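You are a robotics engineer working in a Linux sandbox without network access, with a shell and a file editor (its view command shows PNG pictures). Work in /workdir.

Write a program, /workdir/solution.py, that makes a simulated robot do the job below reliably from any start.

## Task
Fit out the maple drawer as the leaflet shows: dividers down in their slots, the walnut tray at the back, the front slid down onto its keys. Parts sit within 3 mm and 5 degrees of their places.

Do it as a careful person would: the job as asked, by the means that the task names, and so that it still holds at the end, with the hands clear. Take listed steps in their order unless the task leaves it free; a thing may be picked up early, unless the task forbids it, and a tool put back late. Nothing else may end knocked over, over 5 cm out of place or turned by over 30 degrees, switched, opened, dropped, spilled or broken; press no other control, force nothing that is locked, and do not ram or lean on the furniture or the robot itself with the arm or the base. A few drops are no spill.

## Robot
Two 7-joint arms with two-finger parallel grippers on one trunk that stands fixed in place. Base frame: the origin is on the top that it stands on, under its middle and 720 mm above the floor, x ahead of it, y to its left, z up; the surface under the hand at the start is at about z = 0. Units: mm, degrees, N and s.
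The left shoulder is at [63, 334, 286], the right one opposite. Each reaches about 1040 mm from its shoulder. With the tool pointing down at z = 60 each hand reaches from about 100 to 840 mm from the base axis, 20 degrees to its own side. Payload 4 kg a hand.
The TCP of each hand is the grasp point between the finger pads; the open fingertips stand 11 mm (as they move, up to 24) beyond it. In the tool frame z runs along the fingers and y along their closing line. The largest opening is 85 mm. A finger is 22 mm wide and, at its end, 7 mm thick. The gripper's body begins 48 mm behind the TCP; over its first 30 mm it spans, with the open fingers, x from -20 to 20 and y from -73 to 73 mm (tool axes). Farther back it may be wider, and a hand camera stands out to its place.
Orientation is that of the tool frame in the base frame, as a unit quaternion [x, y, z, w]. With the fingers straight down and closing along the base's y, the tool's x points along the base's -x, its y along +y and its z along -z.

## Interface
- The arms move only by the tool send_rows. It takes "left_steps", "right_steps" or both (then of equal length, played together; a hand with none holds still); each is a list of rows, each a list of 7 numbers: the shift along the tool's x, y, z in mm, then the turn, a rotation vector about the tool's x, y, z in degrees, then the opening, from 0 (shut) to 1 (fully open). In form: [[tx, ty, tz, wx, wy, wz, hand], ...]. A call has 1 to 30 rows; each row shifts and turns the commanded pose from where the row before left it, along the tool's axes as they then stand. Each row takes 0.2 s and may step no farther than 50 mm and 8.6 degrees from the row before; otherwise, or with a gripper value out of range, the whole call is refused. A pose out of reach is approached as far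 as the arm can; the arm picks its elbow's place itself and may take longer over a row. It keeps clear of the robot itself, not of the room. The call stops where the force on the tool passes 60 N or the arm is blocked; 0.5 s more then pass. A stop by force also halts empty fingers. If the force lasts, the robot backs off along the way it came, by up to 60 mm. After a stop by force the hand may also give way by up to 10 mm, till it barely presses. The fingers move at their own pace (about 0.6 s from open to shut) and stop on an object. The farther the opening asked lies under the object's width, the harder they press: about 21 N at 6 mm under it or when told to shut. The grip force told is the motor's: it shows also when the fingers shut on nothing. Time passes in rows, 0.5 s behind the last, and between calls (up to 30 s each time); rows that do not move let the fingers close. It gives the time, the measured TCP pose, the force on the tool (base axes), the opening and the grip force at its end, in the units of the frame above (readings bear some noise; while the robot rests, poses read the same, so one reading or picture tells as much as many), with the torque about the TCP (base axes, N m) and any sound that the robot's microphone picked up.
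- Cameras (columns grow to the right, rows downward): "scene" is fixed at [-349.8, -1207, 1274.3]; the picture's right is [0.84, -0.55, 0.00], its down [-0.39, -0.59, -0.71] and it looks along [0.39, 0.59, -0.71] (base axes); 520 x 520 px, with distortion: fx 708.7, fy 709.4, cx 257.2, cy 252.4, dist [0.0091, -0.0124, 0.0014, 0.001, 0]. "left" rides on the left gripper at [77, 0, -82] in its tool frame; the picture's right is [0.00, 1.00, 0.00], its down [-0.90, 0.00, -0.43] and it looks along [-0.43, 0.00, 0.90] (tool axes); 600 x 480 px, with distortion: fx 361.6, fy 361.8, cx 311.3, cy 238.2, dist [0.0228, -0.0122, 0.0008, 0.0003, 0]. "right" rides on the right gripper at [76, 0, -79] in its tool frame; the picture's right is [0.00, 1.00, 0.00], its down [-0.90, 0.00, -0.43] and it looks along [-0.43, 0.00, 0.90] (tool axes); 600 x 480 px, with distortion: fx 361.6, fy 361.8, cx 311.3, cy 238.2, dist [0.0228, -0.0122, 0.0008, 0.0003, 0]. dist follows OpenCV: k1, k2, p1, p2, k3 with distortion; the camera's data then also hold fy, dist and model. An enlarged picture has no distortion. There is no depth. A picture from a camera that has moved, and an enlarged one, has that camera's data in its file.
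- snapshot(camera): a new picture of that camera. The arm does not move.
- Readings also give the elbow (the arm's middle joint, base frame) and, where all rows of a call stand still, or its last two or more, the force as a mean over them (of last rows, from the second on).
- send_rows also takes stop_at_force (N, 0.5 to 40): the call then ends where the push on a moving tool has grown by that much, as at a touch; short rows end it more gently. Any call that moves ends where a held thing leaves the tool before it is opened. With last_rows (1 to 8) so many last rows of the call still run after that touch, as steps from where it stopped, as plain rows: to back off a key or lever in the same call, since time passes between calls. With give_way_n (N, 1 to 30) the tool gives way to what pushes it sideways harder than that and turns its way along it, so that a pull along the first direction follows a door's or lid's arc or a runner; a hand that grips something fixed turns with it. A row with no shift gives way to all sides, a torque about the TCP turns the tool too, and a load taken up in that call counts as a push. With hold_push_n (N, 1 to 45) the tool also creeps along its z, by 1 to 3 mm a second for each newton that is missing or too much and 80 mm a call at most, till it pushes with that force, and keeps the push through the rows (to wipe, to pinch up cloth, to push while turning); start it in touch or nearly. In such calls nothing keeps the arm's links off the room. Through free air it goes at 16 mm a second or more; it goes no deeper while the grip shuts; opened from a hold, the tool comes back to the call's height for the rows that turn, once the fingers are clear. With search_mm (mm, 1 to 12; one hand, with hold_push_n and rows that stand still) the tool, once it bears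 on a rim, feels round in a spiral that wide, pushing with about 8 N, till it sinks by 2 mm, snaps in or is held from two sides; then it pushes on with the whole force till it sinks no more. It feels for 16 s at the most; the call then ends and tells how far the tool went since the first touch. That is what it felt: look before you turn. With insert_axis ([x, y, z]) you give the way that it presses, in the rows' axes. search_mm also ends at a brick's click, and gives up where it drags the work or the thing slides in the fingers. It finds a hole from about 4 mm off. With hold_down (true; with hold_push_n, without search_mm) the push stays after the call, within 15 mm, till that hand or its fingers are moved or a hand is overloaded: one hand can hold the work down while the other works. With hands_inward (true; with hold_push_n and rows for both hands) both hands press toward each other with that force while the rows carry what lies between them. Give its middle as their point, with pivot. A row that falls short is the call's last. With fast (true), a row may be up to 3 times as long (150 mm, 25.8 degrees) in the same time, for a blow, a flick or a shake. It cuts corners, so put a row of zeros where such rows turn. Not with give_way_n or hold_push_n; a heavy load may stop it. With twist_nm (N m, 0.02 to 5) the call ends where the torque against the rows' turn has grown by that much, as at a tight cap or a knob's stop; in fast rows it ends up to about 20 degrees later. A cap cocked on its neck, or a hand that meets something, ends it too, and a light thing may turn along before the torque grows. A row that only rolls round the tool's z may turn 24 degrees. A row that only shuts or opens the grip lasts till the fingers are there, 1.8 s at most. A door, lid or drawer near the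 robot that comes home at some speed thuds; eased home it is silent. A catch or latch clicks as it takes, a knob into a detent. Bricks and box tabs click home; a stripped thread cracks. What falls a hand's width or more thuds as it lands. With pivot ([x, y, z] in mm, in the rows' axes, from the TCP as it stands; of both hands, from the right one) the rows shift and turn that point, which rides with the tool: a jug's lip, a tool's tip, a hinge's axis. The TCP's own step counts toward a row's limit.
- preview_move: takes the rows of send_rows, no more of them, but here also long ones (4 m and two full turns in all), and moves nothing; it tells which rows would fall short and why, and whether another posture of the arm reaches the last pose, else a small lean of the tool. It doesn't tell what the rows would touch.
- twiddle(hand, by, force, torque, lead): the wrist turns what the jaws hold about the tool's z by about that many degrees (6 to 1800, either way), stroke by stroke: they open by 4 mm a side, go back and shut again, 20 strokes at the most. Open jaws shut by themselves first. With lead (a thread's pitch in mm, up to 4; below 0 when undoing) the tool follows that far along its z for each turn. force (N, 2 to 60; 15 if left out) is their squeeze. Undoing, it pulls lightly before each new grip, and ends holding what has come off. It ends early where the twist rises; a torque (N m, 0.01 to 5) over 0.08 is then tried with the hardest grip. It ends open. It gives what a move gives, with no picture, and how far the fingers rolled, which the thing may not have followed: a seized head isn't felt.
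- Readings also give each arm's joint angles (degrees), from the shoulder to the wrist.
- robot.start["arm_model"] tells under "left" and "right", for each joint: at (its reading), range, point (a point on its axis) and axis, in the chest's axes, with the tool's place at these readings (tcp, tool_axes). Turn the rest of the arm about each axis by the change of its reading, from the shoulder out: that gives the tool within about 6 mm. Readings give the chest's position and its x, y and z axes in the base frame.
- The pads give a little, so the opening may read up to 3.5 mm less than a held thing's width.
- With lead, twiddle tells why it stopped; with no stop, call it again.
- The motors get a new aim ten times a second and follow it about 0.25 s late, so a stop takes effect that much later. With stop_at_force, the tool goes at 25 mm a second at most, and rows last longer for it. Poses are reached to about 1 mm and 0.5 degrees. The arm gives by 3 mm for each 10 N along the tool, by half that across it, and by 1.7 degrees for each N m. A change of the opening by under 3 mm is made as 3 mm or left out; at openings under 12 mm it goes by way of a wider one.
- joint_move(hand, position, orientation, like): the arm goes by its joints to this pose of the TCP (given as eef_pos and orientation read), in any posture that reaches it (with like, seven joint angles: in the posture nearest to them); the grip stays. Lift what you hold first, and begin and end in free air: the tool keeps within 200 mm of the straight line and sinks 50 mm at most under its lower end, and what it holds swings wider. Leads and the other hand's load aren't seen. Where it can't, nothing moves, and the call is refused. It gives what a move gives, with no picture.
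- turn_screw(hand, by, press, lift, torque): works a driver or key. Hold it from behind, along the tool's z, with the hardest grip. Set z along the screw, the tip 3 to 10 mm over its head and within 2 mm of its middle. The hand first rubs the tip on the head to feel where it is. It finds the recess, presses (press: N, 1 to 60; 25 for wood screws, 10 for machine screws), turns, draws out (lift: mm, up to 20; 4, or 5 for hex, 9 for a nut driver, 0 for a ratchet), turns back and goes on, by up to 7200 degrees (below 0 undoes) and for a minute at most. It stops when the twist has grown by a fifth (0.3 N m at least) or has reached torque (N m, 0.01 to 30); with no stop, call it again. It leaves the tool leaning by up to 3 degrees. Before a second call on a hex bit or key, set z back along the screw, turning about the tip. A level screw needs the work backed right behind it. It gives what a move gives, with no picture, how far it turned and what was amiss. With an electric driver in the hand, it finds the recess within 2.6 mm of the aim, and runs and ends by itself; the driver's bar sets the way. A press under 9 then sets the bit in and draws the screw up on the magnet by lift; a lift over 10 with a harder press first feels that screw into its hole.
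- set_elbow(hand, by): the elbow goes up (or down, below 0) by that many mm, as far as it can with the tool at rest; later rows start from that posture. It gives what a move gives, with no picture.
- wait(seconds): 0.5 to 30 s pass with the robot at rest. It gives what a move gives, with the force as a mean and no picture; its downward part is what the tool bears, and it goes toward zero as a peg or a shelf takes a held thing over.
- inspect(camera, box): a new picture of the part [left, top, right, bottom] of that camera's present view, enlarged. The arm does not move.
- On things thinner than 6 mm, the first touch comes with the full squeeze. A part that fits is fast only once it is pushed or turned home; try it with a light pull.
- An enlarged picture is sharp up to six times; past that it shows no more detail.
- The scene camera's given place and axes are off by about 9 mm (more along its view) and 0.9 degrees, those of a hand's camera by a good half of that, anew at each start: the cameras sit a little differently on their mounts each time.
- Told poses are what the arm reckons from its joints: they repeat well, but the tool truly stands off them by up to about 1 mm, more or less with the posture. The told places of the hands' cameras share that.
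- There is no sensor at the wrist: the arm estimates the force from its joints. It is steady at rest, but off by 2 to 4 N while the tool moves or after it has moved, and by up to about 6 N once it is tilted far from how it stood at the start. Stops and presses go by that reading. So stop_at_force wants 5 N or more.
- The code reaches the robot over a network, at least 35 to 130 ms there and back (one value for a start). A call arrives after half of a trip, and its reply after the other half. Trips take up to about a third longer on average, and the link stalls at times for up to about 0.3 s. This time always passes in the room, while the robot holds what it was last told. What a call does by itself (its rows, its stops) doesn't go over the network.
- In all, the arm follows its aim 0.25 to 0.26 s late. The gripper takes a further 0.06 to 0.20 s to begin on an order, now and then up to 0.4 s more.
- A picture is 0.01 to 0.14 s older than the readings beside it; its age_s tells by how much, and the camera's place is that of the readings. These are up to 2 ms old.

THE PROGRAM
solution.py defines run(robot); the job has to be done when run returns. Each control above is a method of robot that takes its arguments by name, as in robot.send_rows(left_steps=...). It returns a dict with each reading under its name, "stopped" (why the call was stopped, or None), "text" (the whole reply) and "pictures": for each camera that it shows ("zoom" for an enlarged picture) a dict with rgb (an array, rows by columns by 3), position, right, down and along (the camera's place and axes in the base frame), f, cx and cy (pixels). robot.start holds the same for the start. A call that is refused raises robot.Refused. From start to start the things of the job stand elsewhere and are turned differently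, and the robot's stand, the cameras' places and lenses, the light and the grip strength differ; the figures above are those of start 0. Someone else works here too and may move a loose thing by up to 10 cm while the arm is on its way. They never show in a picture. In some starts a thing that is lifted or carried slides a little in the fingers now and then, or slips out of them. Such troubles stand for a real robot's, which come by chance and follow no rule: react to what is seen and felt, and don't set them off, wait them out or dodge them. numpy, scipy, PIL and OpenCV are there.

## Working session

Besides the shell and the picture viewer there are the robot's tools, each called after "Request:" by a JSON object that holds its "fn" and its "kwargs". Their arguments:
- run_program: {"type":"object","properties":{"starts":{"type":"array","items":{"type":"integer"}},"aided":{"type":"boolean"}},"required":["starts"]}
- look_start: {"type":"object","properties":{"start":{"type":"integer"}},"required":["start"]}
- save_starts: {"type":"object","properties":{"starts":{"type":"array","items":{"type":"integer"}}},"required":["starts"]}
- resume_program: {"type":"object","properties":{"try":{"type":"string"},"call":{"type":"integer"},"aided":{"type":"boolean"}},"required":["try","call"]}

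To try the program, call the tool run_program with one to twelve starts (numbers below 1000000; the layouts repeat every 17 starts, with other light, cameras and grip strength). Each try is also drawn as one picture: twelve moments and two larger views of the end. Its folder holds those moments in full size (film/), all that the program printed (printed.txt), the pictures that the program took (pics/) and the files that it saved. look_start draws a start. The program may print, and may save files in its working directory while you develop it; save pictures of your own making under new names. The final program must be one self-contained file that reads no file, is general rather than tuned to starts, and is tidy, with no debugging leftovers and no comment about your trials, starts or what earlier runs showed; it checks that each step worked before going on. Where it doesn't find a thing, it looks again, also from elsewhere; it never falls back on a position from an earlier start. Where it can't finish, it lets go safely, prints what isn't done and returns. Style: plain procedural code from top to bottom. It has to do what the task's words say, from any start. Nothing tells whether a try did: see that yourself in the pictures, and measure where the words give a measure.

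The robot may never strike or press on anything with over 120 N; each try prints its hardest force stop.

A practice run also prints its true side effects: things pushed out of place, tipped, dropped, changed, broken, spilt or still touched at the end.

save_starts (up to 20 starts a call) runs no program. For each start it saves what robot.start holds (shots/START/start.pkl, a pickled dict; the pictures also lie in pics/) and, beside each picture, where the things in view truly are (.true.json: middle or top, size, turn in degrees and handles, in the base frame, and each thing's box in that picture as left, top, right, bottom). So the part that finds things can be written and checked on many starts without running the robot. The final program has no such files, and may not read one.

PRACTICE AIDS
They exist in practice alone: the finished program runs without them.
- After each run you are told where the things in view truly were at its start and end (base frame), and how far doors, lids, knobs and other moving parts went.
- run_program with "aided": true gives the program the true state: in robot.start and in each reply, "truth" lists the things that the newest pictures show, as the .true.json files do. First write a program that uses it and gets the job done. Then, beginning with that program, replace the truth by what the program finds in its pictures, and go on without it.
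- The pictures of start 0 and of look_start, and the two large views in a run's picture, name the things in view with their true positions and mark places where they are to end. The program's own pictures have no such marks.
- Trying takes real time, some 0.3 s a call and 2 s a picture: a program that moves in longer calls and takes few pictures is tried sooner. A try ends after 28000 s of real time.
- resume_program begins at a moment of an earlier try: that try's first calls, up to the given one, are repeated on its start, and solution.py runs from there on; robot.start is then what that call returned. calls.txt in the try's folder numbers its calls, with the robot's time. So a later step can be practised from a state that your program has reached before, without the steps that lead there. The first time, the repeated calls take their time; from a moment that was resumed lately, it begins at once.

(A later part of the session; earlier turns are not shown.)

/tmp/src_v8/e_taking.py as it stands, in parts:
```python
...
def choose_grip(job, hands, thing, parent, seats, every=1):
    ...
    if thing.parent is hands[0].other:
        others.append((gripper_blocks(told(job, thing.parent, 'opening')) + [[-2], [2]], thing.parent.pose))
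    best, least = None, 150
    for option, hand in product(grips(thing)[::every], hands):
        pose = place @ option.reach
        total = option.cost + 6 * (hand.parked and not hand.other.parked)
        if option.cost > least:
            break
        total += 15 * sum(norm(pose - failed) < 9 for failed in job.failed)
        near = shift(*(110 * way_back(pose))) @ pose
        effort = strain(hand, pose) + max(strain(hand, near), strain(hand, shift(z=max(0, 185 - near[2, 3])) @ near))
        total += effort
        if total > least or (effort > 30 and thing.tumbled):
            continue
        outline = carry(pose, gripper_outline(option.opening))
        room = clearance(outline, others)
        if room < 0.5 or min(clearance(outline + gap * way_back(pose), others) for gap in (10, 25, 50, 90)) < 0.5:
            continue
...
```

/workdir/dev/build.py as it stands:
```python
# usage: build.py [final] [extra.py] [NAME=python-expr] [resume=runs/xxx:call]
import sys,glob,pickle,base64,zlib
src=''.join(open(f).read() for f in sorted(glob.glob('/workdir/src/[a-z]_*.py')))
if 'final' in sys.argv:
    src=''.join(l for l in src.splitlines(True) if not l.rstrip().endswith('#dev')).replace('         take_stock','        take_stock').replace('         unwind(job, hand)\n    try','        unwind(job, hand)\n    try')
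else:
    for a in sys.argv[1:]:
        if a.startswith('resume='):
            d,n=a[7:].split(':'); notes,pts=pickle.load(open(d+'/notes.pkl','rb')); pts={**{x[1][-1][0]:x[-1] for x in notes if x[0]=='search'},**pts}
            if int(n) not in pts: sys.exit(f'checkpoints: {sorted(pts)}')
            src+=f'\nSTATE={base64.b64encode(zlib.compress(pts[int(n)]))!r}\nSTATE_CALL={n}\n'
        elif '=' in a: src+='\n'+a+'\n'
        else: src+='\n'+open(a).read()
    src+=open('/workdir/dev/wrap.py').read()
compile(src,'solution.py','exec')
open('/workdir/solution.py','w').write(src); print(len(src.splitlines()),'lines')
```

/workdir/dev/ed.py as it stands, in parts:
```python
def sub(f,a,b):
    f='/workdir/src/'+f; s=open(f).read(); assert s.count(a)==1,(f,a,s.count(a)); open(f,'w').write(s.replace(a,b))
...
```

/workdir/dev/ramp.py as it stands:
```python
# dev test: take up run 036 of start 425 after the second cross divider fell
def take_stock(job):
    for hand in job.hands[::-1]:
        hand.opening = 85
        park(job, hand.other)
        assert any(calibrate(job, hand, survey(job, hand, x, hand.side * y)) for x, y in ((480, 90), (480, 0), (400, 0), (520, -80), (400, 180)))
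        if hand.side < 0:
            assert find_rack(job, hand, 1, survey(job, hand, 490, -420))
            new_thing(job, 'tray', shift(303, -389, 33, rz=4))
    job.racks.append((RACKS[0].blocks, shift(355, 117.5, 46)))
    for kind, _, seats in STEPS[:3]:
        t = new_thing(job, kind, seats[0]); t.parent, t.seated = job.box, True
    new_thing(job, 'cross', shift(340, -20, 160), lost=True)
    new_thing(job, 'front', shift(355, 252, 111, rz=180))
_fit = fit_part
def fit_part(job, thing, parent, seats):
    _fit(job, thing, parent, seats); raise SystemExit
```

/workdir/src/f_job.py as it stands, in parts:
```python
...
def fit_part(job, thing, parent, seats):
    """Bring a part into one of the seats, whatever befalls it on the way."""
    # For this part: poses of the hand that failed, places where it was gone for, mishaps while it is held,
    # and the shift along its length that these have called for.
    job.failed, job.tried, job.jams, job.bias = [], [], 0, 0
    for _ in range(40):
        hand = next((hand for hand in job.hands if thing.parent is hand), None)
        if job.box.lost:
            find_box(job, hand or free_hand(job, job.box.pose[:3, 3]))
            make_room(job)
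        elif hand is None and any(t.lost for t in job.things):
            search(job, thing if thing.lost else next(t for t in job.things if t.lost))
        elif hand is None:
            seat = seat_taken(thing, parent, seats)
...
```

```bash
cd /workdir; cp dev/final_v9.py solution.py; d=$(ls -d runs/037*); echo $d; sed -n '/=====/,$p' $d/log.txt | grep -v -e travel -e 'refit box' -e 'refit front' -e 'refit tray' | cut -c1-210 | head -60
```

```text
runs/037_start425
[30] ===== cross
[33] unwind -30 [-74.1, 17.2, 2.3, 97.8, -14.7, 93.7, -24.6] [-1.21 -0.46 -1.7   0.12  0.26  0.09] None
[38] unwind -19 [46.8, 19.0, -1.5, 89.2, 0.5, 71.6, -0.4] [ 0.04 -0.67 -0.27  0.05  0.25 -0.12] None
[44] SEARCH cross 0.56 [329.07  12.22  67.92  46.3  -81.42 -55.83]
[44] LIES [348.0, 10.0, 68.0] -95.0 tilt 89 found [349.  10.  67.] tilt 89 OK
[44] grip cross right fit 22/30 w 6.0 [-0.  0. 10.  0. -0.  0.] room 1.5 turn 40
[46] refit cross 0.68 [ 0.06 -0.82  0.08  0.12 -0.11 -0.15]
[49] closed 10.7 23.9 [-0.12  4.65 -1.53 -0.89 -0.27  0.16] [1.6, 2.9, 6.7]
[55] unwind -19 [44.9, 18.7, -0.3, 89.8, 0.0, 71.4, -87.0] [ 1.06  0.51 -0.29 -0.1  -0.04  0.07] None
[63] SEARCH cross 0.57 [327.47  12.47  68.71  46.04 -82.23 -55.86]
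[63] LIES [348.0, 9.0, 68.0] -96.0 tilt 89 found [347.  10.  68.] tilt 89 OK
[63] grip cross right fit 25/42 w 6.0 [-8.  0. 10.  0.  5.  0.] room 1.0 turn 44
[66] unwind -30 [-73.7, 17.5, 3.1, 98.0, -14.9, 93.4, -23.8] [ 0.94 -0.79 -0.28 -0.02  0.21  0.39] None
[70] refit cross 0.65 [-0.06 -2.12 -1.89 -0.05 -0.28 -0.23]
[73] closed 10.7 24.0 [-0.74  5.53 -2.17 -0.91 -0.16 -0.4 ] [1.9, 2.9, 7.6]
[79] unwind -19 [44.8, 18.9, -0.4, 89.7, -0.1, 71.5, -87.1] [-0.06 -0.28  0.15  0.03 -0.25  0.03] None
[87] SEARCH cross 0.58 [327.74  12.15  68.52  45.4  -83.48 -56.45]
[87] LIES [349.0, 8.0, 68.0] -98.0 tilt 90 found [348.   9.  68.] tilt 90 OK
[87] grip cross right fit 27/43 w 6.0 [ 8.  0. 10.  0. -5.  0.] room 1.0 turn 35
[87] grip cross left UNFIT 43/43 w 40.0 [-40.  -7.  20.  90.   8.   8.] room 4.5 turn 99
[87] hold: nudge [ 0. 35.  0.] -24 -1.0
[90] STOP stopped in row 7 (left hand): the force on the tool changed by as much as w []
[92] nudged [ 0.74 44.94  2.47] [1.4, -1.2, -0.8]
[101] SEARCH cross 0.59 [327.    19.65  66.18  46.4  -83.42 -57.3 ]
[101] LIES [348.0, 16.0, 66.0] -98.0 tilt 90 found [347.  17.  66.] tilt 90 OK
[101] grip cross right fit 25/38 w 6.0 [ 8.  0. 10.  0. -0.  0.] room 1.5 turn 39
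[104] unwind -30 [-73.8, 17.5, 2.4, 97.5, -14.9, 93.9, -24.6] [-1.09  1.32 -2.14  0.2   0.13  0.24] None
[108] refit cross 0.67 [ 0.1  -2.05 -2.15 -0.06 -0.31 -0.1 ]
[111] closed 11.5 23.4 [ 0.85  5.25 -1.45 -0.79  0.26  0.  ] [2.6, 2.9, 6.6]
[117] unwind -19 [44.8, 18.4, 0.0, 90.3, 0.1, 71.5, -87.4] [-0.13  0.59  0.1   0.37  0.13 -0.17] None
[125] SEARCH cross 0.59 [327.49  21.03  66.03  46.03 -83.27 -57.72]
[125] LIES [348.0, 17.0, 66.0] -98.0 tilt 90 found [347.  18.  66.] tilt 90 OK
[125] grip cross left UNFIT 43/43 w 40.0 [  40.   -7.   20.    0.  127. -127.] room 5.1 turn 128
[127] refit cross 0.65 [-0.05 -0.29 -0.15 -0.01 -0.    0.01]
[130] closed 40.0 23.7 [-0.47 -0.37  2.07 -0.05  0.    0.05] [2.6, 1.2, 2.8]
[131] STOP stopped in row 5 (left hand): the held thing left the tool; the commanded p []
[135] unwind -19 [44.4, 17.9, 0.0, 90.9, -0.2, 71.2, -86.9] [ 0.68 -0.1  -0.34  0.08 -0.11  0.09] None
[136] END cap
[136] END 443 s real
```

```bash
cd /workdir; python3 - <<'E'
exec(open('dev/ed.py').read())
sub('e_taking.py','''        total += 15 * sum(norm(pose - failed) < 9 for failed in job.failed)
''','''        # A grip that failed counts against itself, and also against those turned much like it nearby.
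        total += sum(15 * (norm(pose - failed) < 9) + 12 * (norm((pose - failed) * [1, 1, 1, 0.004]) < 0.7)
                     for failed in job.failed)
''')
sub('f_job.py','for _ in range(40):','for _ in range(60):')
E
python3 dev/build.py dev/ramp.py CAP=260
```

```text
1761 lines
```

Request:
{"fn": "resume_program", "kwargs": {"try": "runs/036_start425", "call": 155, "aided": true}}

```text
start 425: the program ran to its end; ended at 823 s after 143 calls; force stops 0; side effects: none; picture: runs/038_start425/film.png
truly, at the start (base frame, mm): maple drawer box middle [384.0, -163.0, 43.0], turned 172.0 degrees; long divider middle [355.0, 50.0, 26.0], turned 0.0 degrees; long divider middle [355.0, 140.0, 26.0], turned 0.0 degrees; cross divider middle [355.0, 95.0, 26.0], turned 0.0 degrees; cross divider middle [355.0, 185.0, 26.0], turned 0.0 degrees; side divider middle [240.0, -515.0, 26.0], turned -90.0 degrees; side divider middle [326.0, -515.0, 26.0], turned -90.0 degrees; middle divider middle [283.0, -515.0, 26.0], turned -90.0 degrees; walnut top tray middle [303.0, -389.0, 17.0], turned 4.0 degrees; walnut slat middle [369.0, -515.0, 20.0], turned -90.0 degrees; walnut slat middle [412.0, -515.0, 20.0], turned -90.0 degrees; walnut slat middle [455.0, -515.0, 20.0], turned -90.0 degrees; sage drawer front middle [355.0, 263.0, 59.0], turned 180.0 degrees; drawer leaflet middle [674.0, -150.0, 133.0], turned -90.0 degrees
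truly, at the end (base frame, mm): maple drawer box middle [385.0, -163.0, 43.0], turned 172.0 degrees; long divider middle [430.0, -172.0, 28.0], turned -98.0 degrees; long divider middle [339.0, -159.0, 28.0], turned -98.0 degrees; cross divider middle [375.0, -229.0, 28.0], turned 172.0 degrees; cross divider middle [382.0, -178.0, 28.0], turned -8.0 degrees; side divider middle [240.0, -515.0, 26.0], turned -90.0 degrees; side divider middle [326.0, -515.0, 26.0], turned -90.0 degrees; middle divider middle [283.0, -515.0, 26.0], turned -90.0 degrees; walnut top tray middle [303.0, -389.0, 17.0], turned 4.0 degrees; walnut slat middle [369.0, -515.0, 20.0], turned -90.0 degrees; walnut slat middle [412.0, -515.0, 20.0], turned -90.0 degrees; walnut slat middle [455.0, -515.0, 20.0], turned -90.0 degrees; sage drawer front middle [355.0, 263.0, 59.0], turned 180.0 degrees; drawer leaflet middle [674.0, -150.0, 133.0], turned -90.0 degrees
```

```bash
cd /workdir; cp dev/final_v9.py solution.py; d=$(ls -d runs/038*); echo $d; sed -n '/=====/,$p' $d/log.txt | grep -v -e travel -e 'refit box' -e 'refit front' -e 'refit tray' -e unwind -e anchor | cut -c1-170 | head -60
```

```text
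runs/038_start425
[30] ===== cross
[44] SEARCH cross 0.57 [328.82  12.18  68.04  46.37 -81.35 -55.68]
[44] LIES [348.0, 10.0, 68.0] -95.0 tilt 89 found [349.  10.  68.] tilt 89 OK
[44] grip cross right fit 22/30 w 6.0 [-0.  0. 10.  0. -0.  0.] room 1.5 turn 40
[46] refit cross 0.68 [-0.08 -1.08 -0.22  0.07 -0.22 -0.01]
[49] closed 10.7 23.9 [-1.31  4.61 -1.35 -1.16 -0.17  0.48] [0.9, 2.8, 8.8]
[63] SEARCH cross 0.56 [327.66  13.03  69.01  46.12 -82.29 -55.78]
[63] LIES [349.0, 9.0, 68.0] -96.0 tilt 89 found [348.  11.  69.] tilt 89 OK
[63] grip cross right fit 25/41 w 6.0 [  8.   0.  10.  -0.  -0. 180.] room 1.5 turn 141
[70] refit cross 0.66 [-0.16 -2.26 -1.28  0.   -0.01 -0.22]
[73] closed 10.0 24.1 [ 0.8  -4.88 -2.06  0.79 -0.14  0.32] [2.0, 1.1, 6.8]
[87] SEARCH cross 0.57 [327.47  13.3   68.45  45.74 -82.74 -56.32]
[87] LIES [348.0, 10.0, 68.0] -97.0 tilt 90 found [347.  11.  68.] tilt 89 OK
[87] grip cross left UNFIT 43/43 w 40.0 [  40.   -7.   20.    0.  127. -127.] room 5.1 turn 129
[87] grip cross left UNFIT 43/43 w 40.0 [-40.  -7.  20.  90.   4.   4.] room 4.8 turn 84
[87] hold: nudge [ 0. 35.  0.] -24 -1.0
[90] STOP stopped in row 7 (left hand): the force on the tool changed by as much as w []
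[92] nudged [ 0.47 45.32  2.39] [0.3, -0.3, 0.1]
[101] SEARCH cross 0.57 [328.24  15.67  67.86  46.27 -82.92 -56.38]
[101] LIES [349.0, 12.0, 67.0] -97.0 tilt 90 found [348.  13.  68.] tilt 90 OK
[101] grip cross left UNFIT 43/43 w 40.0 [  40.   -7.   20.    0.  127. -127.] room 5.1 turn 129
[103] refit cross 0.65 [ 0.07 -0.25  0.1  -0.02  0.04  0.  ]
[106] closed 39.6 23.6 [ 0.09 -0.39  2.75  0.06  0.17 -0.07] [1.6, 1.2, 0.1]
[107] hold out -11.74 [373.57 -12.07 235.54  38.56   6.51  13.25] [ 0.    0.   -4.65  0.   -0.    0.  ]
[111] swing 0.49 [ 0.44 -3.87 -2.13  0.09 -1.45 -3.44]
[111] refit cross 0.5 [ 0.67  0.2   1.99  0.1   1.22 -0.04]
[111] TRUESLIP [ 0.3  0.8 -0.4] tilt 39
[111] grip cross right fit -20/-20 w 6.0 [ -0.   0.  20.  -0.  -0. 180.] room 4.5 turn 21
[113] refit cross 0.47 [-0.01 -0.39 -0.02 -0.03 -0.    0.05]
[116] closed 5.9 22.8 [-0.61 -0.41  0.24 -0.   -0.08  0.31] [-2.5, 0.2, -2.2]
[123] TRUE [-0.1  0.2 -0.6] tilt 0
[123] refit cross 0.66 [ 0.    0.02 -0.   -0.    0.    0.01]
[130] SLIDE 0.64 [ 0.16 -0.03 -0.71 -0.    0.11 -0.1 ] [0.63 0.63 0.59 0.59]
[133] TRUE [-0.3  0.1  0.9] tilt 0
[133] refit cross 0.65 [ 0.    0.06 -0.   -0.    0.    0.03]
[133] moved [ 0.07  0.19 -0.03 -0.06 -0.04  0.06]
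[137] LOWERED 1 [-0.6  -0.26  0.33 -0.   -0.05 -0.03] [-0.9, -0.9, -1.3]
[143] refit cross 0.71 [-0.01 -0.35 -0.23  0.06  0.24  0.01]
[143] END 496 s real
```

```bash
cd /workdir; python3 dev/odd.py runs/036_start{422,423,429,434}; python3 dev/build.py final; cp solution.py dev/final_v10.py; rm -rf /tmp/src_v10; cp -r src /tmp/src_v10; diff dev/final_v9.py solution.py; md5sum solution.py
```

```text
036_start422 calls 437 watches 12 searches [281, 289, 297, 306]
036_start423 calls 442 watches 12 searches [224]
036_start429 calls 479 watches 12 searches [191, 333]
036_start434 calls 408 watches 12 searches [134]
1611 lines
1069c1069,1071
<         total += 15 * sum(norm(pose - failed) < 9 for failed in job.failed)
---
>         # A grip that failed counts against itself, and also against those turned much like it nearby.
>         total += sum(15 * (norm(pose - failed) < 9) + 12 * (norm((pose - failed) * [1, 1, 1, 0.004]) < 0.7)
>                      for failed in job.failed)
1528c1530
<     for _ in range(40):
---
>     for _ in range(60):
0073e9463a050d934ac46d563b3eeeaf  solution.py
```

View /tmp/odd.png

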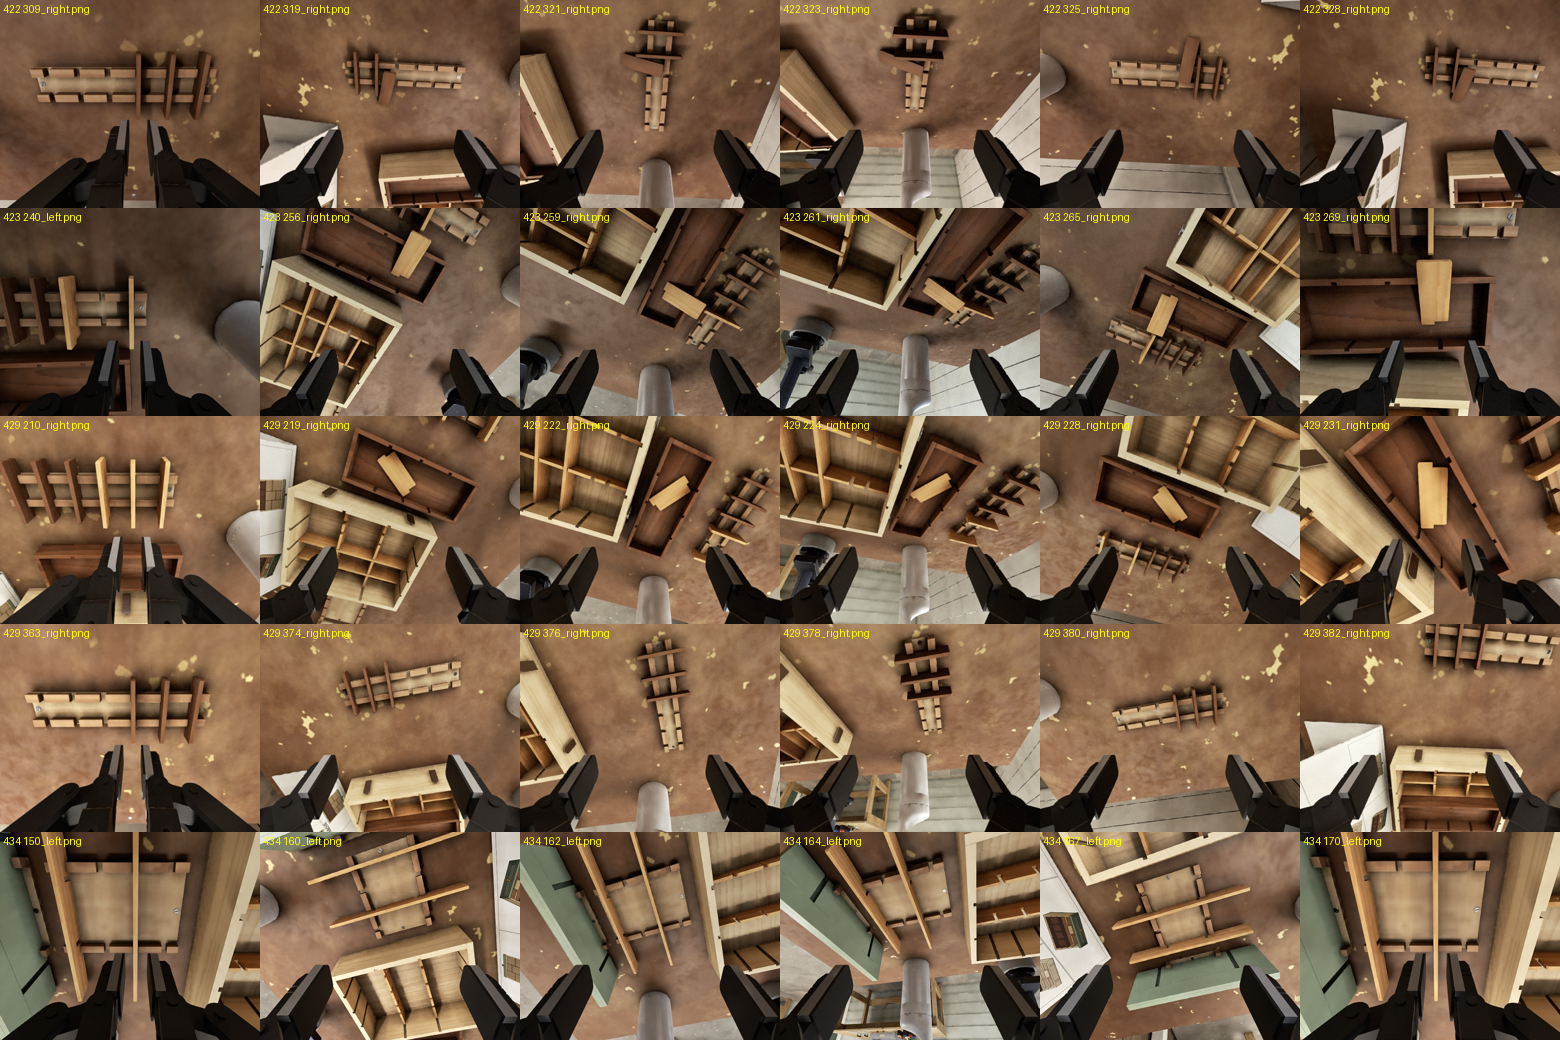

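Request:
{"fn": "run_program", "kwargs": {"starts": [510,511,513,516,518,520,521,522,523,524,525,526]}}

```text
start 510: the program ran to its end; ended at 1016 s after 414 calls; force stops 0; side effects: none; picture: runs/039_start510/film.png
truly, at the start (base frame, mm): maple drawer box middle [384.0, -163.0, 43.0], turned 172.0 degrees; long divider middle [355.0, 50.0, 26.0], turned 0.0 degrees; long divider middle [355.0, 140.0, 26.0], turned 0.0 degrees; cross divider middle [355.0, 95.0, 26.0], turned 0.0 degrees; cross divider middle [355.0, 185.0, 26.0], turned 0.0 degrees; side divider middle [240.0, -515.0, 26.0], turned -90.0 degrees; side divider middle [326.0, -515.0, 26.0], turned -90.0 degrees; middle divider middle [283.0, -515.0, 26.0], turned -90.0 degrees; walnut top tray middle [303.0, -389.0, 17.0], turned 4.0 degrees; walnut slat middle [369.0, -515.0, 20.0], turned -90.0 degrees; walnut slat middle [412.0, -515.0, 20.0], turned -90.0 degrees; walnut slat middle [455.0, -515.0, 20.0], turned -90.0 degrees; sage drawer front middle [355.0, 263.0, 59.0], turned 180.0 degrees; drawer leaflet middle [674.0, -150.0, 133.0], turned -90.0 degrees
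truly, at the end (base frame, mm): maple drawer box middle [385.0, -163.0, 43.0], turned 172.0 degrees; long divider middle [430.0, -172.0, 28.0], turned -98.0 degrees; long divider middle [339.0, -160.0, 28.0], turned -98.0 degrees; cross divider middle [382.0, -178.0, 28.0], turned 172.0 degrees; side divider middle [482.0, -139.0, 28.0], turned -8.0 degrees; side divider middle [299.0, -114.0, 28.0], turned 172.0 degrees; middle divider middle [394.0, -97.0, 28.0], turned 172.0 degrees; walnut top tray middle [377.0, -226.0, 65.0], turned 172.0 degrees; walnut slat middle [311.0, -218.0, 67.0], turned -98.0 degrees; walnut slat middle [377.0, -226.0, 67.0], turned -98.0 degrees; walnut slat middle [442.0, -236.0, 67.0], turned -98.0 degrees; sage drawer front middle [404.0, -22.0, 53.0], turned 172.0 degrees

start 511: the program ran to its end; ended at 967 s after 390 calls; force stops 0; side effects: none; picture: runs/039_start511/film.png
truly, at the start (base frame, mm): maple drawer box middle [375.0, -153.0, 43.0], turned -87.0 degrees; long divider middle [305.0, 50.0, 26.0], turned 0.0 degrees; long divider middle [305.0, 140.0, 26.0], turned 0.0 degrees; cross divider middle [305.0, 95.0, 26.0], turned 0.0 degrees; cross divider middle [305.0, 185.0, 26.0], turned 0.0 degrees; side divider middle [190.0, -515.0, 26.0], turned -90.0 degrees; side divider middle [276.0, -515.0, 26.0], turned -90.0 degrees; middle divider middle [233.0, -515.0, 26.0], turned -90.0 degrees; walnut top tray middle [328.0, -388.0, 17.0], turned 1.0 degrees; walnut slat middle [319.0, -515.0, 20.0], turned -90.0 degrees; walnut slat middle [362.0, -515.0, 20.0], turned -90.0 degrees; walnut slat middle [405.0, -515.0, 20.0], turned -90.0 degrees; sage drawer front middle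 [305.0, 263.0, 59.0], turned 180.0 degrees; drawer leaflet middle [624.0, -150.0, 133.0], turned -90.0 degrees
truly, at the end (base frame, mm): maple drawer box middle [375.0, -153.0, 43.0], turned -87.0 degrees; long divider middle [375.0, -107.0, 28.0], turned 3.0 degrees; long divider middle [380.0, -199.0, 28.0], turned 3.0 degrees; cross divider middle [442.0, -150.0, 28.0], turned 93.0 degrees; cross divider middle [390.0, -152.0, 28.0], turned -87.0 degrees; side divider middle [333.0, -62.0, 28.0], turned 92.0 degrees; side divider middle [342.0, -247.0, 28.0], turned -87.0 degrees; middle divider middle [308.0, -156.0, 28.0], turned -87.0 degrees; walnut top tray middle [439.0, -151.0, 65.0], turned -87.0 degrees; walnut slat middle [442.0, -217.0, 67.0], turned -177.0 degrees; walnut slat middle [439.0, -151.0, 67.0], turned -177.0 degrees; walnut slat middle [436.0, -85.0, 67.0], turned -177.0 degrees; sage drawer front middle [232.0, -160.0, 53.0], turned -87.0 degrees

start 513: the program ran to its end; ended at 1014 s after 429 calls; force stops 0; side effects: none; picture: runs/039_start513/film.png
truly, at the start (base frame, mm): maple drawer box middle [396.0, -42.0, 43.0], turned -94.0 degrees; long divider middle [355.0, 150.0, 26.0], turned 0.0 degrees; long divider middle [355.0, 240.0, 26.0], turned 0.0 degrees; cross divider middle [355.0, 195.0, 26.0], turned 0.0 degrees; cross divider middle [355.0, 285.0, 26.0], turned 0.0 degrees; side divider middle [240.0, -415.0, 26.0], turned -90.0 degrees; side divider middle [326.0, -415.0, 26.0], turned -90.0 degrees; middle divider middle [283.0, -415.0, 26.0], turned -90.0 degrees; walnut top tray middle [374.0, -291.0, 17.0], turned -2.0 degrees; walnut slat middle [369.0, -415.0, 20.0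], turned -90.0 degrees; walnut slat middle [412.0, -415.0, 20.0], turned -90.0 degrees; walnut slat middle [455.0, -415.0, 20.0], turned -90.0 degrees; sage drawer front middle [389.0, 447.0, 53.0], turned -165.0 degrees; drawer leaflet middle [661.0, -96.0, 133.0], turned -87.0 degrees
truly, at the end (base frame, mm): maple drawer box middle [393.0, -47.0, 43.0], turned -94.0 degrees; long divider middle [399.0, -1.0, 28.0], turned -4.0 degrees; long divider middle [392.0, -93.0, 28.0], turned -4.0 degrees; cross divider middle [408.0, -48.0, 28.0], turned -94.0 degrees; side divider middle [363.0, 48.0, 28.0], turned 86.0 degrees; side divider middle [349.0, -137.0, 28.0], turned -95.0 degrees; middle divider middle [326.0, -42.0, 28.0], turned 86.0 degrees; walnut top tray middle [455.0, -51.0, 65.0], turned -94.0 degrees; walnut slat middle [450.0, -117.0, 67.0], turned 176.0 degrees; walnut slat middle [456.0, -51.0, 67.0], turned 175.0 degrees; walnut slat middle [460.0, 15.0, 67.0], turned 176.0 degrees; sage drawer front middle [250.0, -37.0, 53.0], turned -94.0 degrees

start 516: the program ran to its end; ended at 1005 s after 409 calls; force stops 0; side effects: none; picture: runs/039_start516/film.png
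truly, at the start (base frame, mm): maple drawer box middle [375.0, -82.0, 43.0], turned -175.0 degrees; long divider middle [355.0, 100.0, 26.0], turned 0.0 degrees; long divider middle [355.0, 190.0, 26.0], turned 0.0 degrees; cross divider middle [355.0, 145.0, 26.0], turned 0.0 degrees; cross divider middle [355.0, 235.0, 26.0], turned 0.0 degrees; side divider middle [240.0, -465.0, 26.0], turned -90.0 degrees; side divider middle [326.0, -465.0, 26.0], turned -90.0 degrees; middle divider middle [283.0, -465.0, 26.0], turned -90.0 degrees; walnut top tray middle [331.0, -324.0, 17.0], turned 8.0 degrees; walnut slat middle [369.0, -465.0, 20.0], turned -90.0 degrees; walnut slat middle [412.0, -465.0, 20.0], turned -90.0 degrees; walnut slat middle [455.0, -465.0, 20.0], turned -90.0 degrees; sage drawer front middle [349.0, 375.0, 53.0], turned 6.0 degrees; drawer leaflet middle [662.0, -143.0, 133.0], turned -88.0 degrees
truly, at the end (base frame, mm): maple drawer box middle [376.0, -83.0, 43.0], turned -175.0 degrees; long divider middle [422.0, -81.0, 28.0], turned -85.0 degrees; long divider middle [331.0, -90.0, 28.0], turned -85.0 degrees; cross divider middle [378.0, -98.0, 28.0], turned -175.0 degrees; side divider middle [465.0, -36.0, 28.0], turned 5.0 degrees; side divider middle [280.0, -54.0, 28.0], turned -175.0 degrees; middle divider middle [370.0, -16.0, 28.0], turned -174.0 degrees; walnut top tray middle [383.0, -145.0, 65.0], turned 5.0 degrees; walnut slat middle [317.0, -151.0, 67.0], turned -85.0 degrees; walnut slat middle [383.0, -145.0, 67.0], turned -85.0 degrees; walnut slat middle [449.0, -138.0, 67.0], turned -85.0 degrees; sage drawer front middle [363.0, 59.0, 53.0], turned -175.0 degrees

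start 518: the program ran to its end; ended at 1050 s after 425 calls; force stops 0; side effects: none; picture: runs/039_start518/film.png
truly, at the start (base frame, mm): maple drawer box middle [366.0, -30.0, 43.0], turned -86.0 degrees; long divider middle [355.0, 150.0, 26.0], turned 0.0 degrees; long divider middle [355.0, 240.0, 26.0], turned 0.0 degrees; cross divider middle [355.0, 195.0, 26.0], turned 0.0 degrees; cross divider middle [355.0, 285.0, 26.0], turned 0.0 degrees; side divider middle [240.0, -415.0, 26.0], turned -90.0 degrees; side divider middle [326.0, -415.0, 26.0], turned -90.0 degrees; middle divider middle [283.0, -415.0, 26.0], turned -90.0 degrees; walnut top tray middle [409.0, -285.0, 17.0], turned -3.0 degrees; walnut slat middle [369.0, -415.0, 20.0], turned -90.0 degrees; walnut slat middle [412.0, -415.0, 20.0], turned -90.0 degrees; walnut slat middle [455.0, -415.0, 20.0], turned -90.0 degrees; sage drawer front middle [355.0, 363.0, 59.0], turned 180.0 degrees; drawer leaflet middle [657.0, 41.0, 133.0], turned -84.0 degrees
truly, at the end (base frame, mm): maple drawer box middle [368.0, -47.0, 43.0], turned -86.0 degrees; long divider middle [368.0, -1.0, 28.0], turned 4.0 degrees; long divider middle [374.0, -93.0, 28.0], turned 4.0 degrees; cross divider middle [383.0, -46.0, 28.0], turned -86.0 degrees; side divider middle [325.0, 43.0, 28.0], turned 94.0 degrees; side divider middle [338.0, -142.0, 28.0], turned -86.0 degrees; middle divider middle [301.0, -52.0, 28.0], turned 94.0 degrees; walnut top tray middle [430.0, -44.0, 65.0], turned -85.0 degrees; walnut slat middle [436.0, -109.0, 67.0], turned -175.0 degrees; walnut slat middle [431.0, -43.0, 67.0], turned -175.0 degrees; walnut slat middle [424.0, 22.0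, 67.0], turned -175.0 degrees; sage drawer front middle [226.0, -57.0, 53.0], turned -86.0 degrees

start 520: the program ran to its end; ended at 1003 s after 410 calls; force stops 0; side effects: none; picture: runs/039_start520/film.png
truly, at the start (base frame, mm): maple drawer box middle [359.0, -57.0, 43.0], turned -88.0 degrees; long divider middle [355.0, 150.0, 26.0], turned 0.0 degrees; long divider middle [355.0, 240.0, 26.0], turned 0.0 degrees; cross divider middle [355.0, 195.0, 26.0], turned 0.0 degrees; cross divider middle [355.0, 285.0, 26.0], turned 0.0 degrees; side divider middle [240.0, -415.0, 26.0], turned -90.0 degrees; side divider middle [326.0, -415.0, 26.0], turned -90.0 degrees; middle divider middle [283.0, -415.0, 26.0], turned -90.0 degrees; walnut top tray middle [355.0, -291.0, 17.0], turned 2.0 degrees; walnut slat middle [369.0, -415.0, 20.0], turned -90.0 degrees; walnut slat middle [412.0, -415.0, 20.0], turned -90.0 degrees; walnut slat middle [455.0, -415.0, 20.0], turned -90.0 degrees; sage drawer front middle [482.0, 484.0, 53.0], turned 161.0 degrees; drawer leaflet middle [641.0, -68.0, 133.0], turned -82.0 degrees
truly, at the end (base frame, mm): maple drawer box middle [360.0, -57.0, 43.0], turned -88.0 degrees; long divider middle [361.0, -11.0, 28.0], turned 2.0 degrees; long divider middle [364.0, -103.0, 28.0], turned 2.0 degrees; cross divider middle [375.0, -56.0, 28.0], turned -88.0 degrees; side divider middle [319.0, 35.0, 28.0], turned 92.0 degrees; side divider middle [326.0, -151.0, 28.0], turned -88.0 degrees; middle divider middle [293.0, -59.0, 28.0], turned 92.0 degrees; walnut top tray middle [423.0, -55.0, 65.0], turned -88.0 degrees; walnut slat middle [425.0, -121.0, 67.0], turned -178.0 degrees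; walnut slat middle [423.0, -55.0, 67.0], turned -178.0 degrees; walnut slat middle [421.0, 11.0, 67.0], turned -178.0 degrees; sage drawer front middle [217.0, -62.0, 53.0], turned -88.0 degrees

start 521: the program ran to its end; ended at 945 s after 408 calls; force stops 0; side effects: none; picture: runs/039_start521/film.png
truly, at the start (base frame, mm): maple drawer box middle [323.0, -108.0, 43.0], turned -177.0 degrees; long divider middle [355.0, 50.0, 26.0], turned 0.0 degrees; long divider middle [355.0, 140.0, 26.0], turned 0.0 degrees; cross divider middle [355.0, 95.0, 26.0], turned 0.0 degrees; cross divider middle [355.0, 185.0, 26.0], turned 0.0 degrees; side divider middle [240.0, -515.0, 26.0], turned -90.0 degrees; side divider middle [326.0, -515.0, 26.0], turned -90.0 degrees; middle divider middle [283.0, -515.0, 26.0], turned -90.0 degrees; walnut top tray middle [274.0, -332.0, 17.0], turned -4.0 degrees; walnut slat middle [369.0, -515.0, 20.0], turned -90.0 degrees; walnut slat middle [412.0, -515.0, 20.0], turned -90.0 degrees; walnut slat middle [455.0, -515.0, 20.0], turned -90.0 degrees; sage drawer front middle [285.0, 337.0, 53.0], turned 176.0 degrees; drawer leaflet middle [638.0, -99.0, 133.0], turned -94.0 degrees
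truly, at the end (base frame, mm): maple drawer box middle [324.0, -126.0, 43.0], turned -177.0 degrees; long divider middle [370.0, -126.0, 28.0], turned -87.0 degrees; long divider middle [278.0, -131.0, 28.0], turned -87.0 degrees; cross divider middle [325.0, -141.0, 28.0], turned -177.0 degrees; side divider middle [414.0, -84.0, 28.0], turned 3.0 degrees; side divider middle [230.0, -93.0, 28.0], turned -177.0 degrees; middle divider middle [320.0, -59.0, 28.0], turned -177.0 degrees; walnut top tray middle [327.0, -188.0, 65.0], turned -178.0 degrees; walnut slat middle [262.0, -191.0, 67.0], turned -88.0 degrees; walnut slat middle [327.0, -188.0, 67.0], turned -87.0 degrees; walnut slat middle [393.0, -185.0, 67.0], turned -88.0 degrees; sage drawer front middle [316.0, 16.0, 53.0], turned -177.0 degrees

start 522: the program ran to its end; ended at 1009 s after 437 calls; force stops 0; side effects: none; picture: runs/039_start522/film.png
truly, at the start (base frame, mm): maple drawer box middle [376.0, 12.0, 43.0], turned -91.0 degrees; long divider middle [355.0, 200.0, 26.0], turned 0.0 degrees; long divider middle [355.0, 290.0, 26.0], turned 0.0 degrees; cross divider middle [355.0, 245.0, 26.0], turned 0.0 degrees; cross divider middle [355.0, 335.0, 26.0], turned 0.0 degrees; side divider middle [240.0, -365.0, 26.0], turned -90.0 degrees; side divider middle [326.0, -365.0, 26.0], turned -90.0 degrees; middle divider middle [283.0, -365.0, 26.0], turned -90.0 degrees; walnut top tray middle [355.0, -217.0, 17.0], turned -3.0 degrees; walnut slat middle [369.0, -365.0, 20.0], turned -90.0 degrees; walnut slat middle [412.0, -365.0, 20.0], turned -90.0 degrees; walnut slat middle [455.0, -365.0, 20.0], turned -90.0 degrees; sage drawer front middle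 [387.0, 472.0, 53.0], turned 153.0 degrees; drawer leaflet middle [646.0, 81.0, 133.0], turned -88.0 degrees
truly, at the end (base frame, mm): maple drawer box middle [327.0, -1.0, 43.0], turned -91.0 degrees; long divider middle [331.0, 45.0, 28.0], turned -1.0 degrees; long divider middle [330.0, -47.0, 28.0], turned -1.0 degrees; cross divider middle [342.0, -1.0, 28.0], turned -91.0 degrees; side divider middle [289.0, -92.0, 28.0], turned -91.0 degrees; side divider middle [292.0, 92.0, 28.0], turned 89.0 degrees; middle divider middle [260.0, 0.0, 28.0], turned -91.0 degrees; walnut top tray middle [391.0, -2.0, 65.0], turned -91.0 degrees; walnut slat middle [390.0, -68.0, 67.0], turned -1.0 degrees; walnut slat middle [392.0, -2.0, 67.0], turned 179.0 degrees; walnut slat middle [393.0, 63.0, 67.0], turned 179.0 degrees; sage drawer front middle [185.0, 2.0, 53.0], turned -91.0 degrees

start 523: the program ran to its end; ended at 998 s after 403 calls; force stops 0; side effects: none; picture: runs/039_start523/film.png
truly, at the start (base frame, mm): maple drawer box middle [386.0, -47.0, 43.0], turned -170.0 degrees; long divider middle [355.0, 150.0, 26.0], turned 0.0 degrees; long divider middle [355.0, 240.0, 26.0], turned 0.0 degrees; cross divider middle [355.0, 195.0, 26.0], turned 0.0 degrees; cross divider middle [355.0, 285.0, 26.0], turned 0.0 degrees; side divider middle [240.0, -415.0, 26.0], turned -90.0 degrees; side divider middle [326.0, -415.0, 26.0], turned -90.0 degrees; middle divider middle [283.0, -415.0, 26.0], turned -90.0 degrees; walnut top tray middle [325.0, -294.0, 17.0], turned -1.0 degrees; walnut slat middle [369.0, -415.0, 20.0], turned -90.0 degrees; walnut slat middle [412.0, -415.0, 20.0], turned -90.0 degrees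; walnut slat middle [455.0, -415.0, 20.0], turned -90.0 degrees; sage drawer front middle [548.0, 423.0, 53.0], turned 152.0 degrees; drawer leaflet middle [674.0, -50.0, 133.0], turned -90.0 degrees
truly, at the end (base frame, mm): maple drawer box middle [388.0, -48.0, 43.0], turned -169.0 degrees; long divider middle [433.0, -43.0, 28.0], turned -79.0 degrees; long divider middle [343.0, -59.0, 28.0], turned -79.0 degrees; cross divider middle [390.0, -63.0, 28.0], turned -169.0 degrees; side divider middle [472.0, 5.0, 28.0], turned 11.0 degrees; side divider middle [290.0, -29.0, 28.0], turned -169.0 degrees; middle divider middle [375.0, 18.0, 28.0], turned 11.0 degrees; walnut top tray middle [400.0, -110.0, 65.0], turned -170.0 degrees; walnut slat middle [335.0, -122.0, 67.0], turned -79.0 degrees; walnut slat middle [400.0, -110.0, 67.0], turned -79.0 degrees; walnut slat middle [465.0, -98.0, 67.0], turned -79.0 degrees; sage drawer front middle [361.0, 92.0, 53.0], turned -169.0 degrees

start 524: the program ran to its end; ended at 848 s after 367 calls; force stops 0; side effects: none; picture: runs/039_start524/film.png
truly, at the start (base frame, mm): maple drawer box middle [230.0, 36.0, 43.0], turned -171.0 degrees; long divider middle [355.0, 250.0, 26.0], turned 0.0 degrees; long divider middle [355.0, 340.0, 26.0], turned 0.0 degrees; cross divider middle [355.0, 295.0, 26.0], turned 0.0 degrees; cross divider middle [355.0, 385.0, 26.0], turned 0.0 degrees; side divider middle [240.0, -315.0, 26.0], turned -90.0 degrees; side divider middle [326.0, -315.0, 26.0], turned -90.0 degrees; middle divider middle [283.0, -315.0, 26.0], turned -90.0 degrees; walnut top tray middle [355.0, -185.0, 17.0], turned 0.0 degrees; walnut slat middle [369.0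, -315.0, 20.0], turned -90.0 degrees; walnut slat middle [412.0, -315.0, 20.0], turned -90.0 degrees; walnut slat middle [455.0, -315.0, 20.0], turned -90.0 degrees; sage drawer front middle [383.0, 552.0, 56.0], turned -122.0 degrees; drawer leaflet middle [637.0, 34.0, 133.0], turned -96.0 degrees
truly, at the end (base frame, mm): maple drawer box middle [230.0, 35.0, 43.0], turned -171.0 degrees; long divider middle [277.0, 39.0, 28.0], turned -81.0 degrees; long divider middle [186.0, 25.0, 28.0], turned -81.0 degrees; cross divider middle [233.0, 21.0, 28.0], turned 9.0 degrees; side divider middle [317.0, 86.0, 28.0], turned 9.0 degrees; side divider middle [133.0, 57.0, 28.0], turned -171.0 degrees; middle divider middle [220.0, 101.0, 28.0], turned 9.0 degrees; walnut top tray middle [242.0, -27.0, 65.0], turned 9.0 degrees; walnut slat middle [176.0, -37.0, 67.0], turned -81.0 degrees; walnut slat middle [241.0, -27.0, 67.0], turned -81.0 degrees; walnut slat middle [307.0, -16.0, 67.0], turned -81.0 degrees; sage drawer front middle [208.0, 176.0, 53.0], turned -171.0 degrees

start 525: the program ran to its end; ended at 990 s after 426 calls; force stops 0; side effects: none; picture: runs/039_start525/film.png
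truly, at the start (base frame, mm): maple drawer box middle [408.0, -9.0, 43.0], turned -92.0 degrees; long divider middle [355.0, 200.0, 26.0], turned 0.0 degrees; long divider middle [355.0, 290.0, 26.0], turned 0.0 degrees; cross divider middle [355.0, 245.0, 26.0], turned 0.0 degrees; cross divider middle [355.0, 335.0, 26.0], turned 0.0 degrees; side divider middle [240.0, -365.0, 26.0], turned -90.0 degrees; side divider middle [326.0, -365.0, 26.0], turned -90.0 degrees; middle divider middle [283.0, -365.0, 26.0], turned -90.0 degrees; walnut top tray middle [379.0, -236.0, 17.0], turned 2.0 degrees; walnut slat middle [369.0, -365.0, 20.0], turned -90.0 degrees; walnut slat middle [412.0, -365.0, 20.0], turned -90.0 degrees; walnut slat middle [455.0, -365.0, 20.0], turned -90.0 degrees; sage drawer front middle [422.0, 505.0, 53.0], turned 161.0 degrees; drawer leaflet middle [677.0, -9.0, 133.0], turned -90.0 degrees
truly, at the end (base frame, mm): maple drawer box middle [409.0, -8.0, 43.0], turned -93.0 degrees; long divider middle [414.0, 38.0, 28.0], turned -3.0 degrees; long divider middle [410.0, -54.0, 28.0], turned -3.0 degrees; cross divider middle [424.0, -9.0, 28.0], turned -93.0 degrees; side divider middle [367.0, -98.0, 28.0], turned -93.0 degrees; side divider middle [376.0, 86.0, 28.0], turned 87.0 degrees; middle divider middle [342.0, -5.0, 28.0], turned -93.0 degrees; walnut top tray middle [471.0, -12.0, 65.0], turned -92.0 degrees; walnut slat middle [469.0, -77.0, 67.0], turned 178.0 degrees; walnut slat middle [472.0, -12.0, 67.0], turned 178.0 degrees; walnut slat middle [474.0, 54.0, 67.0], turned 178.0 degrees; sage drawer front middle [266.0, -1.0, 53.0], turned -93.0 degrees

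start 526: the program ran to its end; ended at 1044 s after 430 calls; force stops 0; side effects: none; picture: runs/039_start526/film.png
truly, at the start (base frame, mm): maple drawer box middle [365.0, -31.0, 43.0], turned -95.0 degrees; long divider middle [355.0, 150.0, 26.0], turned 0.0 degrees; long divider middle [355.0, 240.0, 26.0], turned 0.0 degrees; cross divider middle [355.0, 195.0, 26.0], turned 0.0 degrees; cross divider middle [355.0, 285.0, 26.0], turned 0.0 degrees; side divider middle [240.0, -415.0, 26.0], turned -90.0 degrees; side divider middle [326.0, -415.0, 26.0], turned -90.0 degrees; middle divider middle [283.0, -415.0, 26.0], turned -90.0 degrees; walnut top tray middle [316.0, -288.0, 17.0], turned -4.0 degrees; walnut slat middle [369.0, -415.0, 20.0], turned -90.0 degrees; walnut slat middle [412.0, -415.0, 20.0], turned -90.0 degrees; walnut slat middle [455.0, -415.0, 20.0], turned -90.0 degrees; sage drawer front middle [355.0, 364.0, 59.0], turned -180.0 degrees; drawer leaflet middle [652.0, -51.0, 133.0], turned -85.0 degrees
truly, at the end (base frame, mm): maple drawer box middle [366.0, -47.0, 43.0], turned -94.0 degrees; long divider middle [373.0, -1.0, 28.0], turned -4.0 degrees; long divider middle [366.0, -93.0, 28.0], turned -4.0 degrees; cross divider middle [381.0, -48.0, 28.0], turned -94.0 degrees; side divider middle [336.0, 49.0, 28.0], turned 86.0 degrees; side divider middle [322.0, -137.0, 28.0], turned -94.0 degrees; middle divider middle [299.0, -42.0, 28.0], turned 86.0 degrees; walnut top tray middle [429.0, -53.0, 65.0], turned -95.0 degrees; walnut slat middle [424.0, -118.0, 67.0], turned 175.0 degrees; walnut slat middle [429.0, -52.0, 67.0], turned 175.0 degrees; walnut slat middle [435.0, 13.0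, 67.0], turned 175.0 degrees; sage drawer front middle [224.0, -37.0, 53.0], turned -94.0 degrees
```

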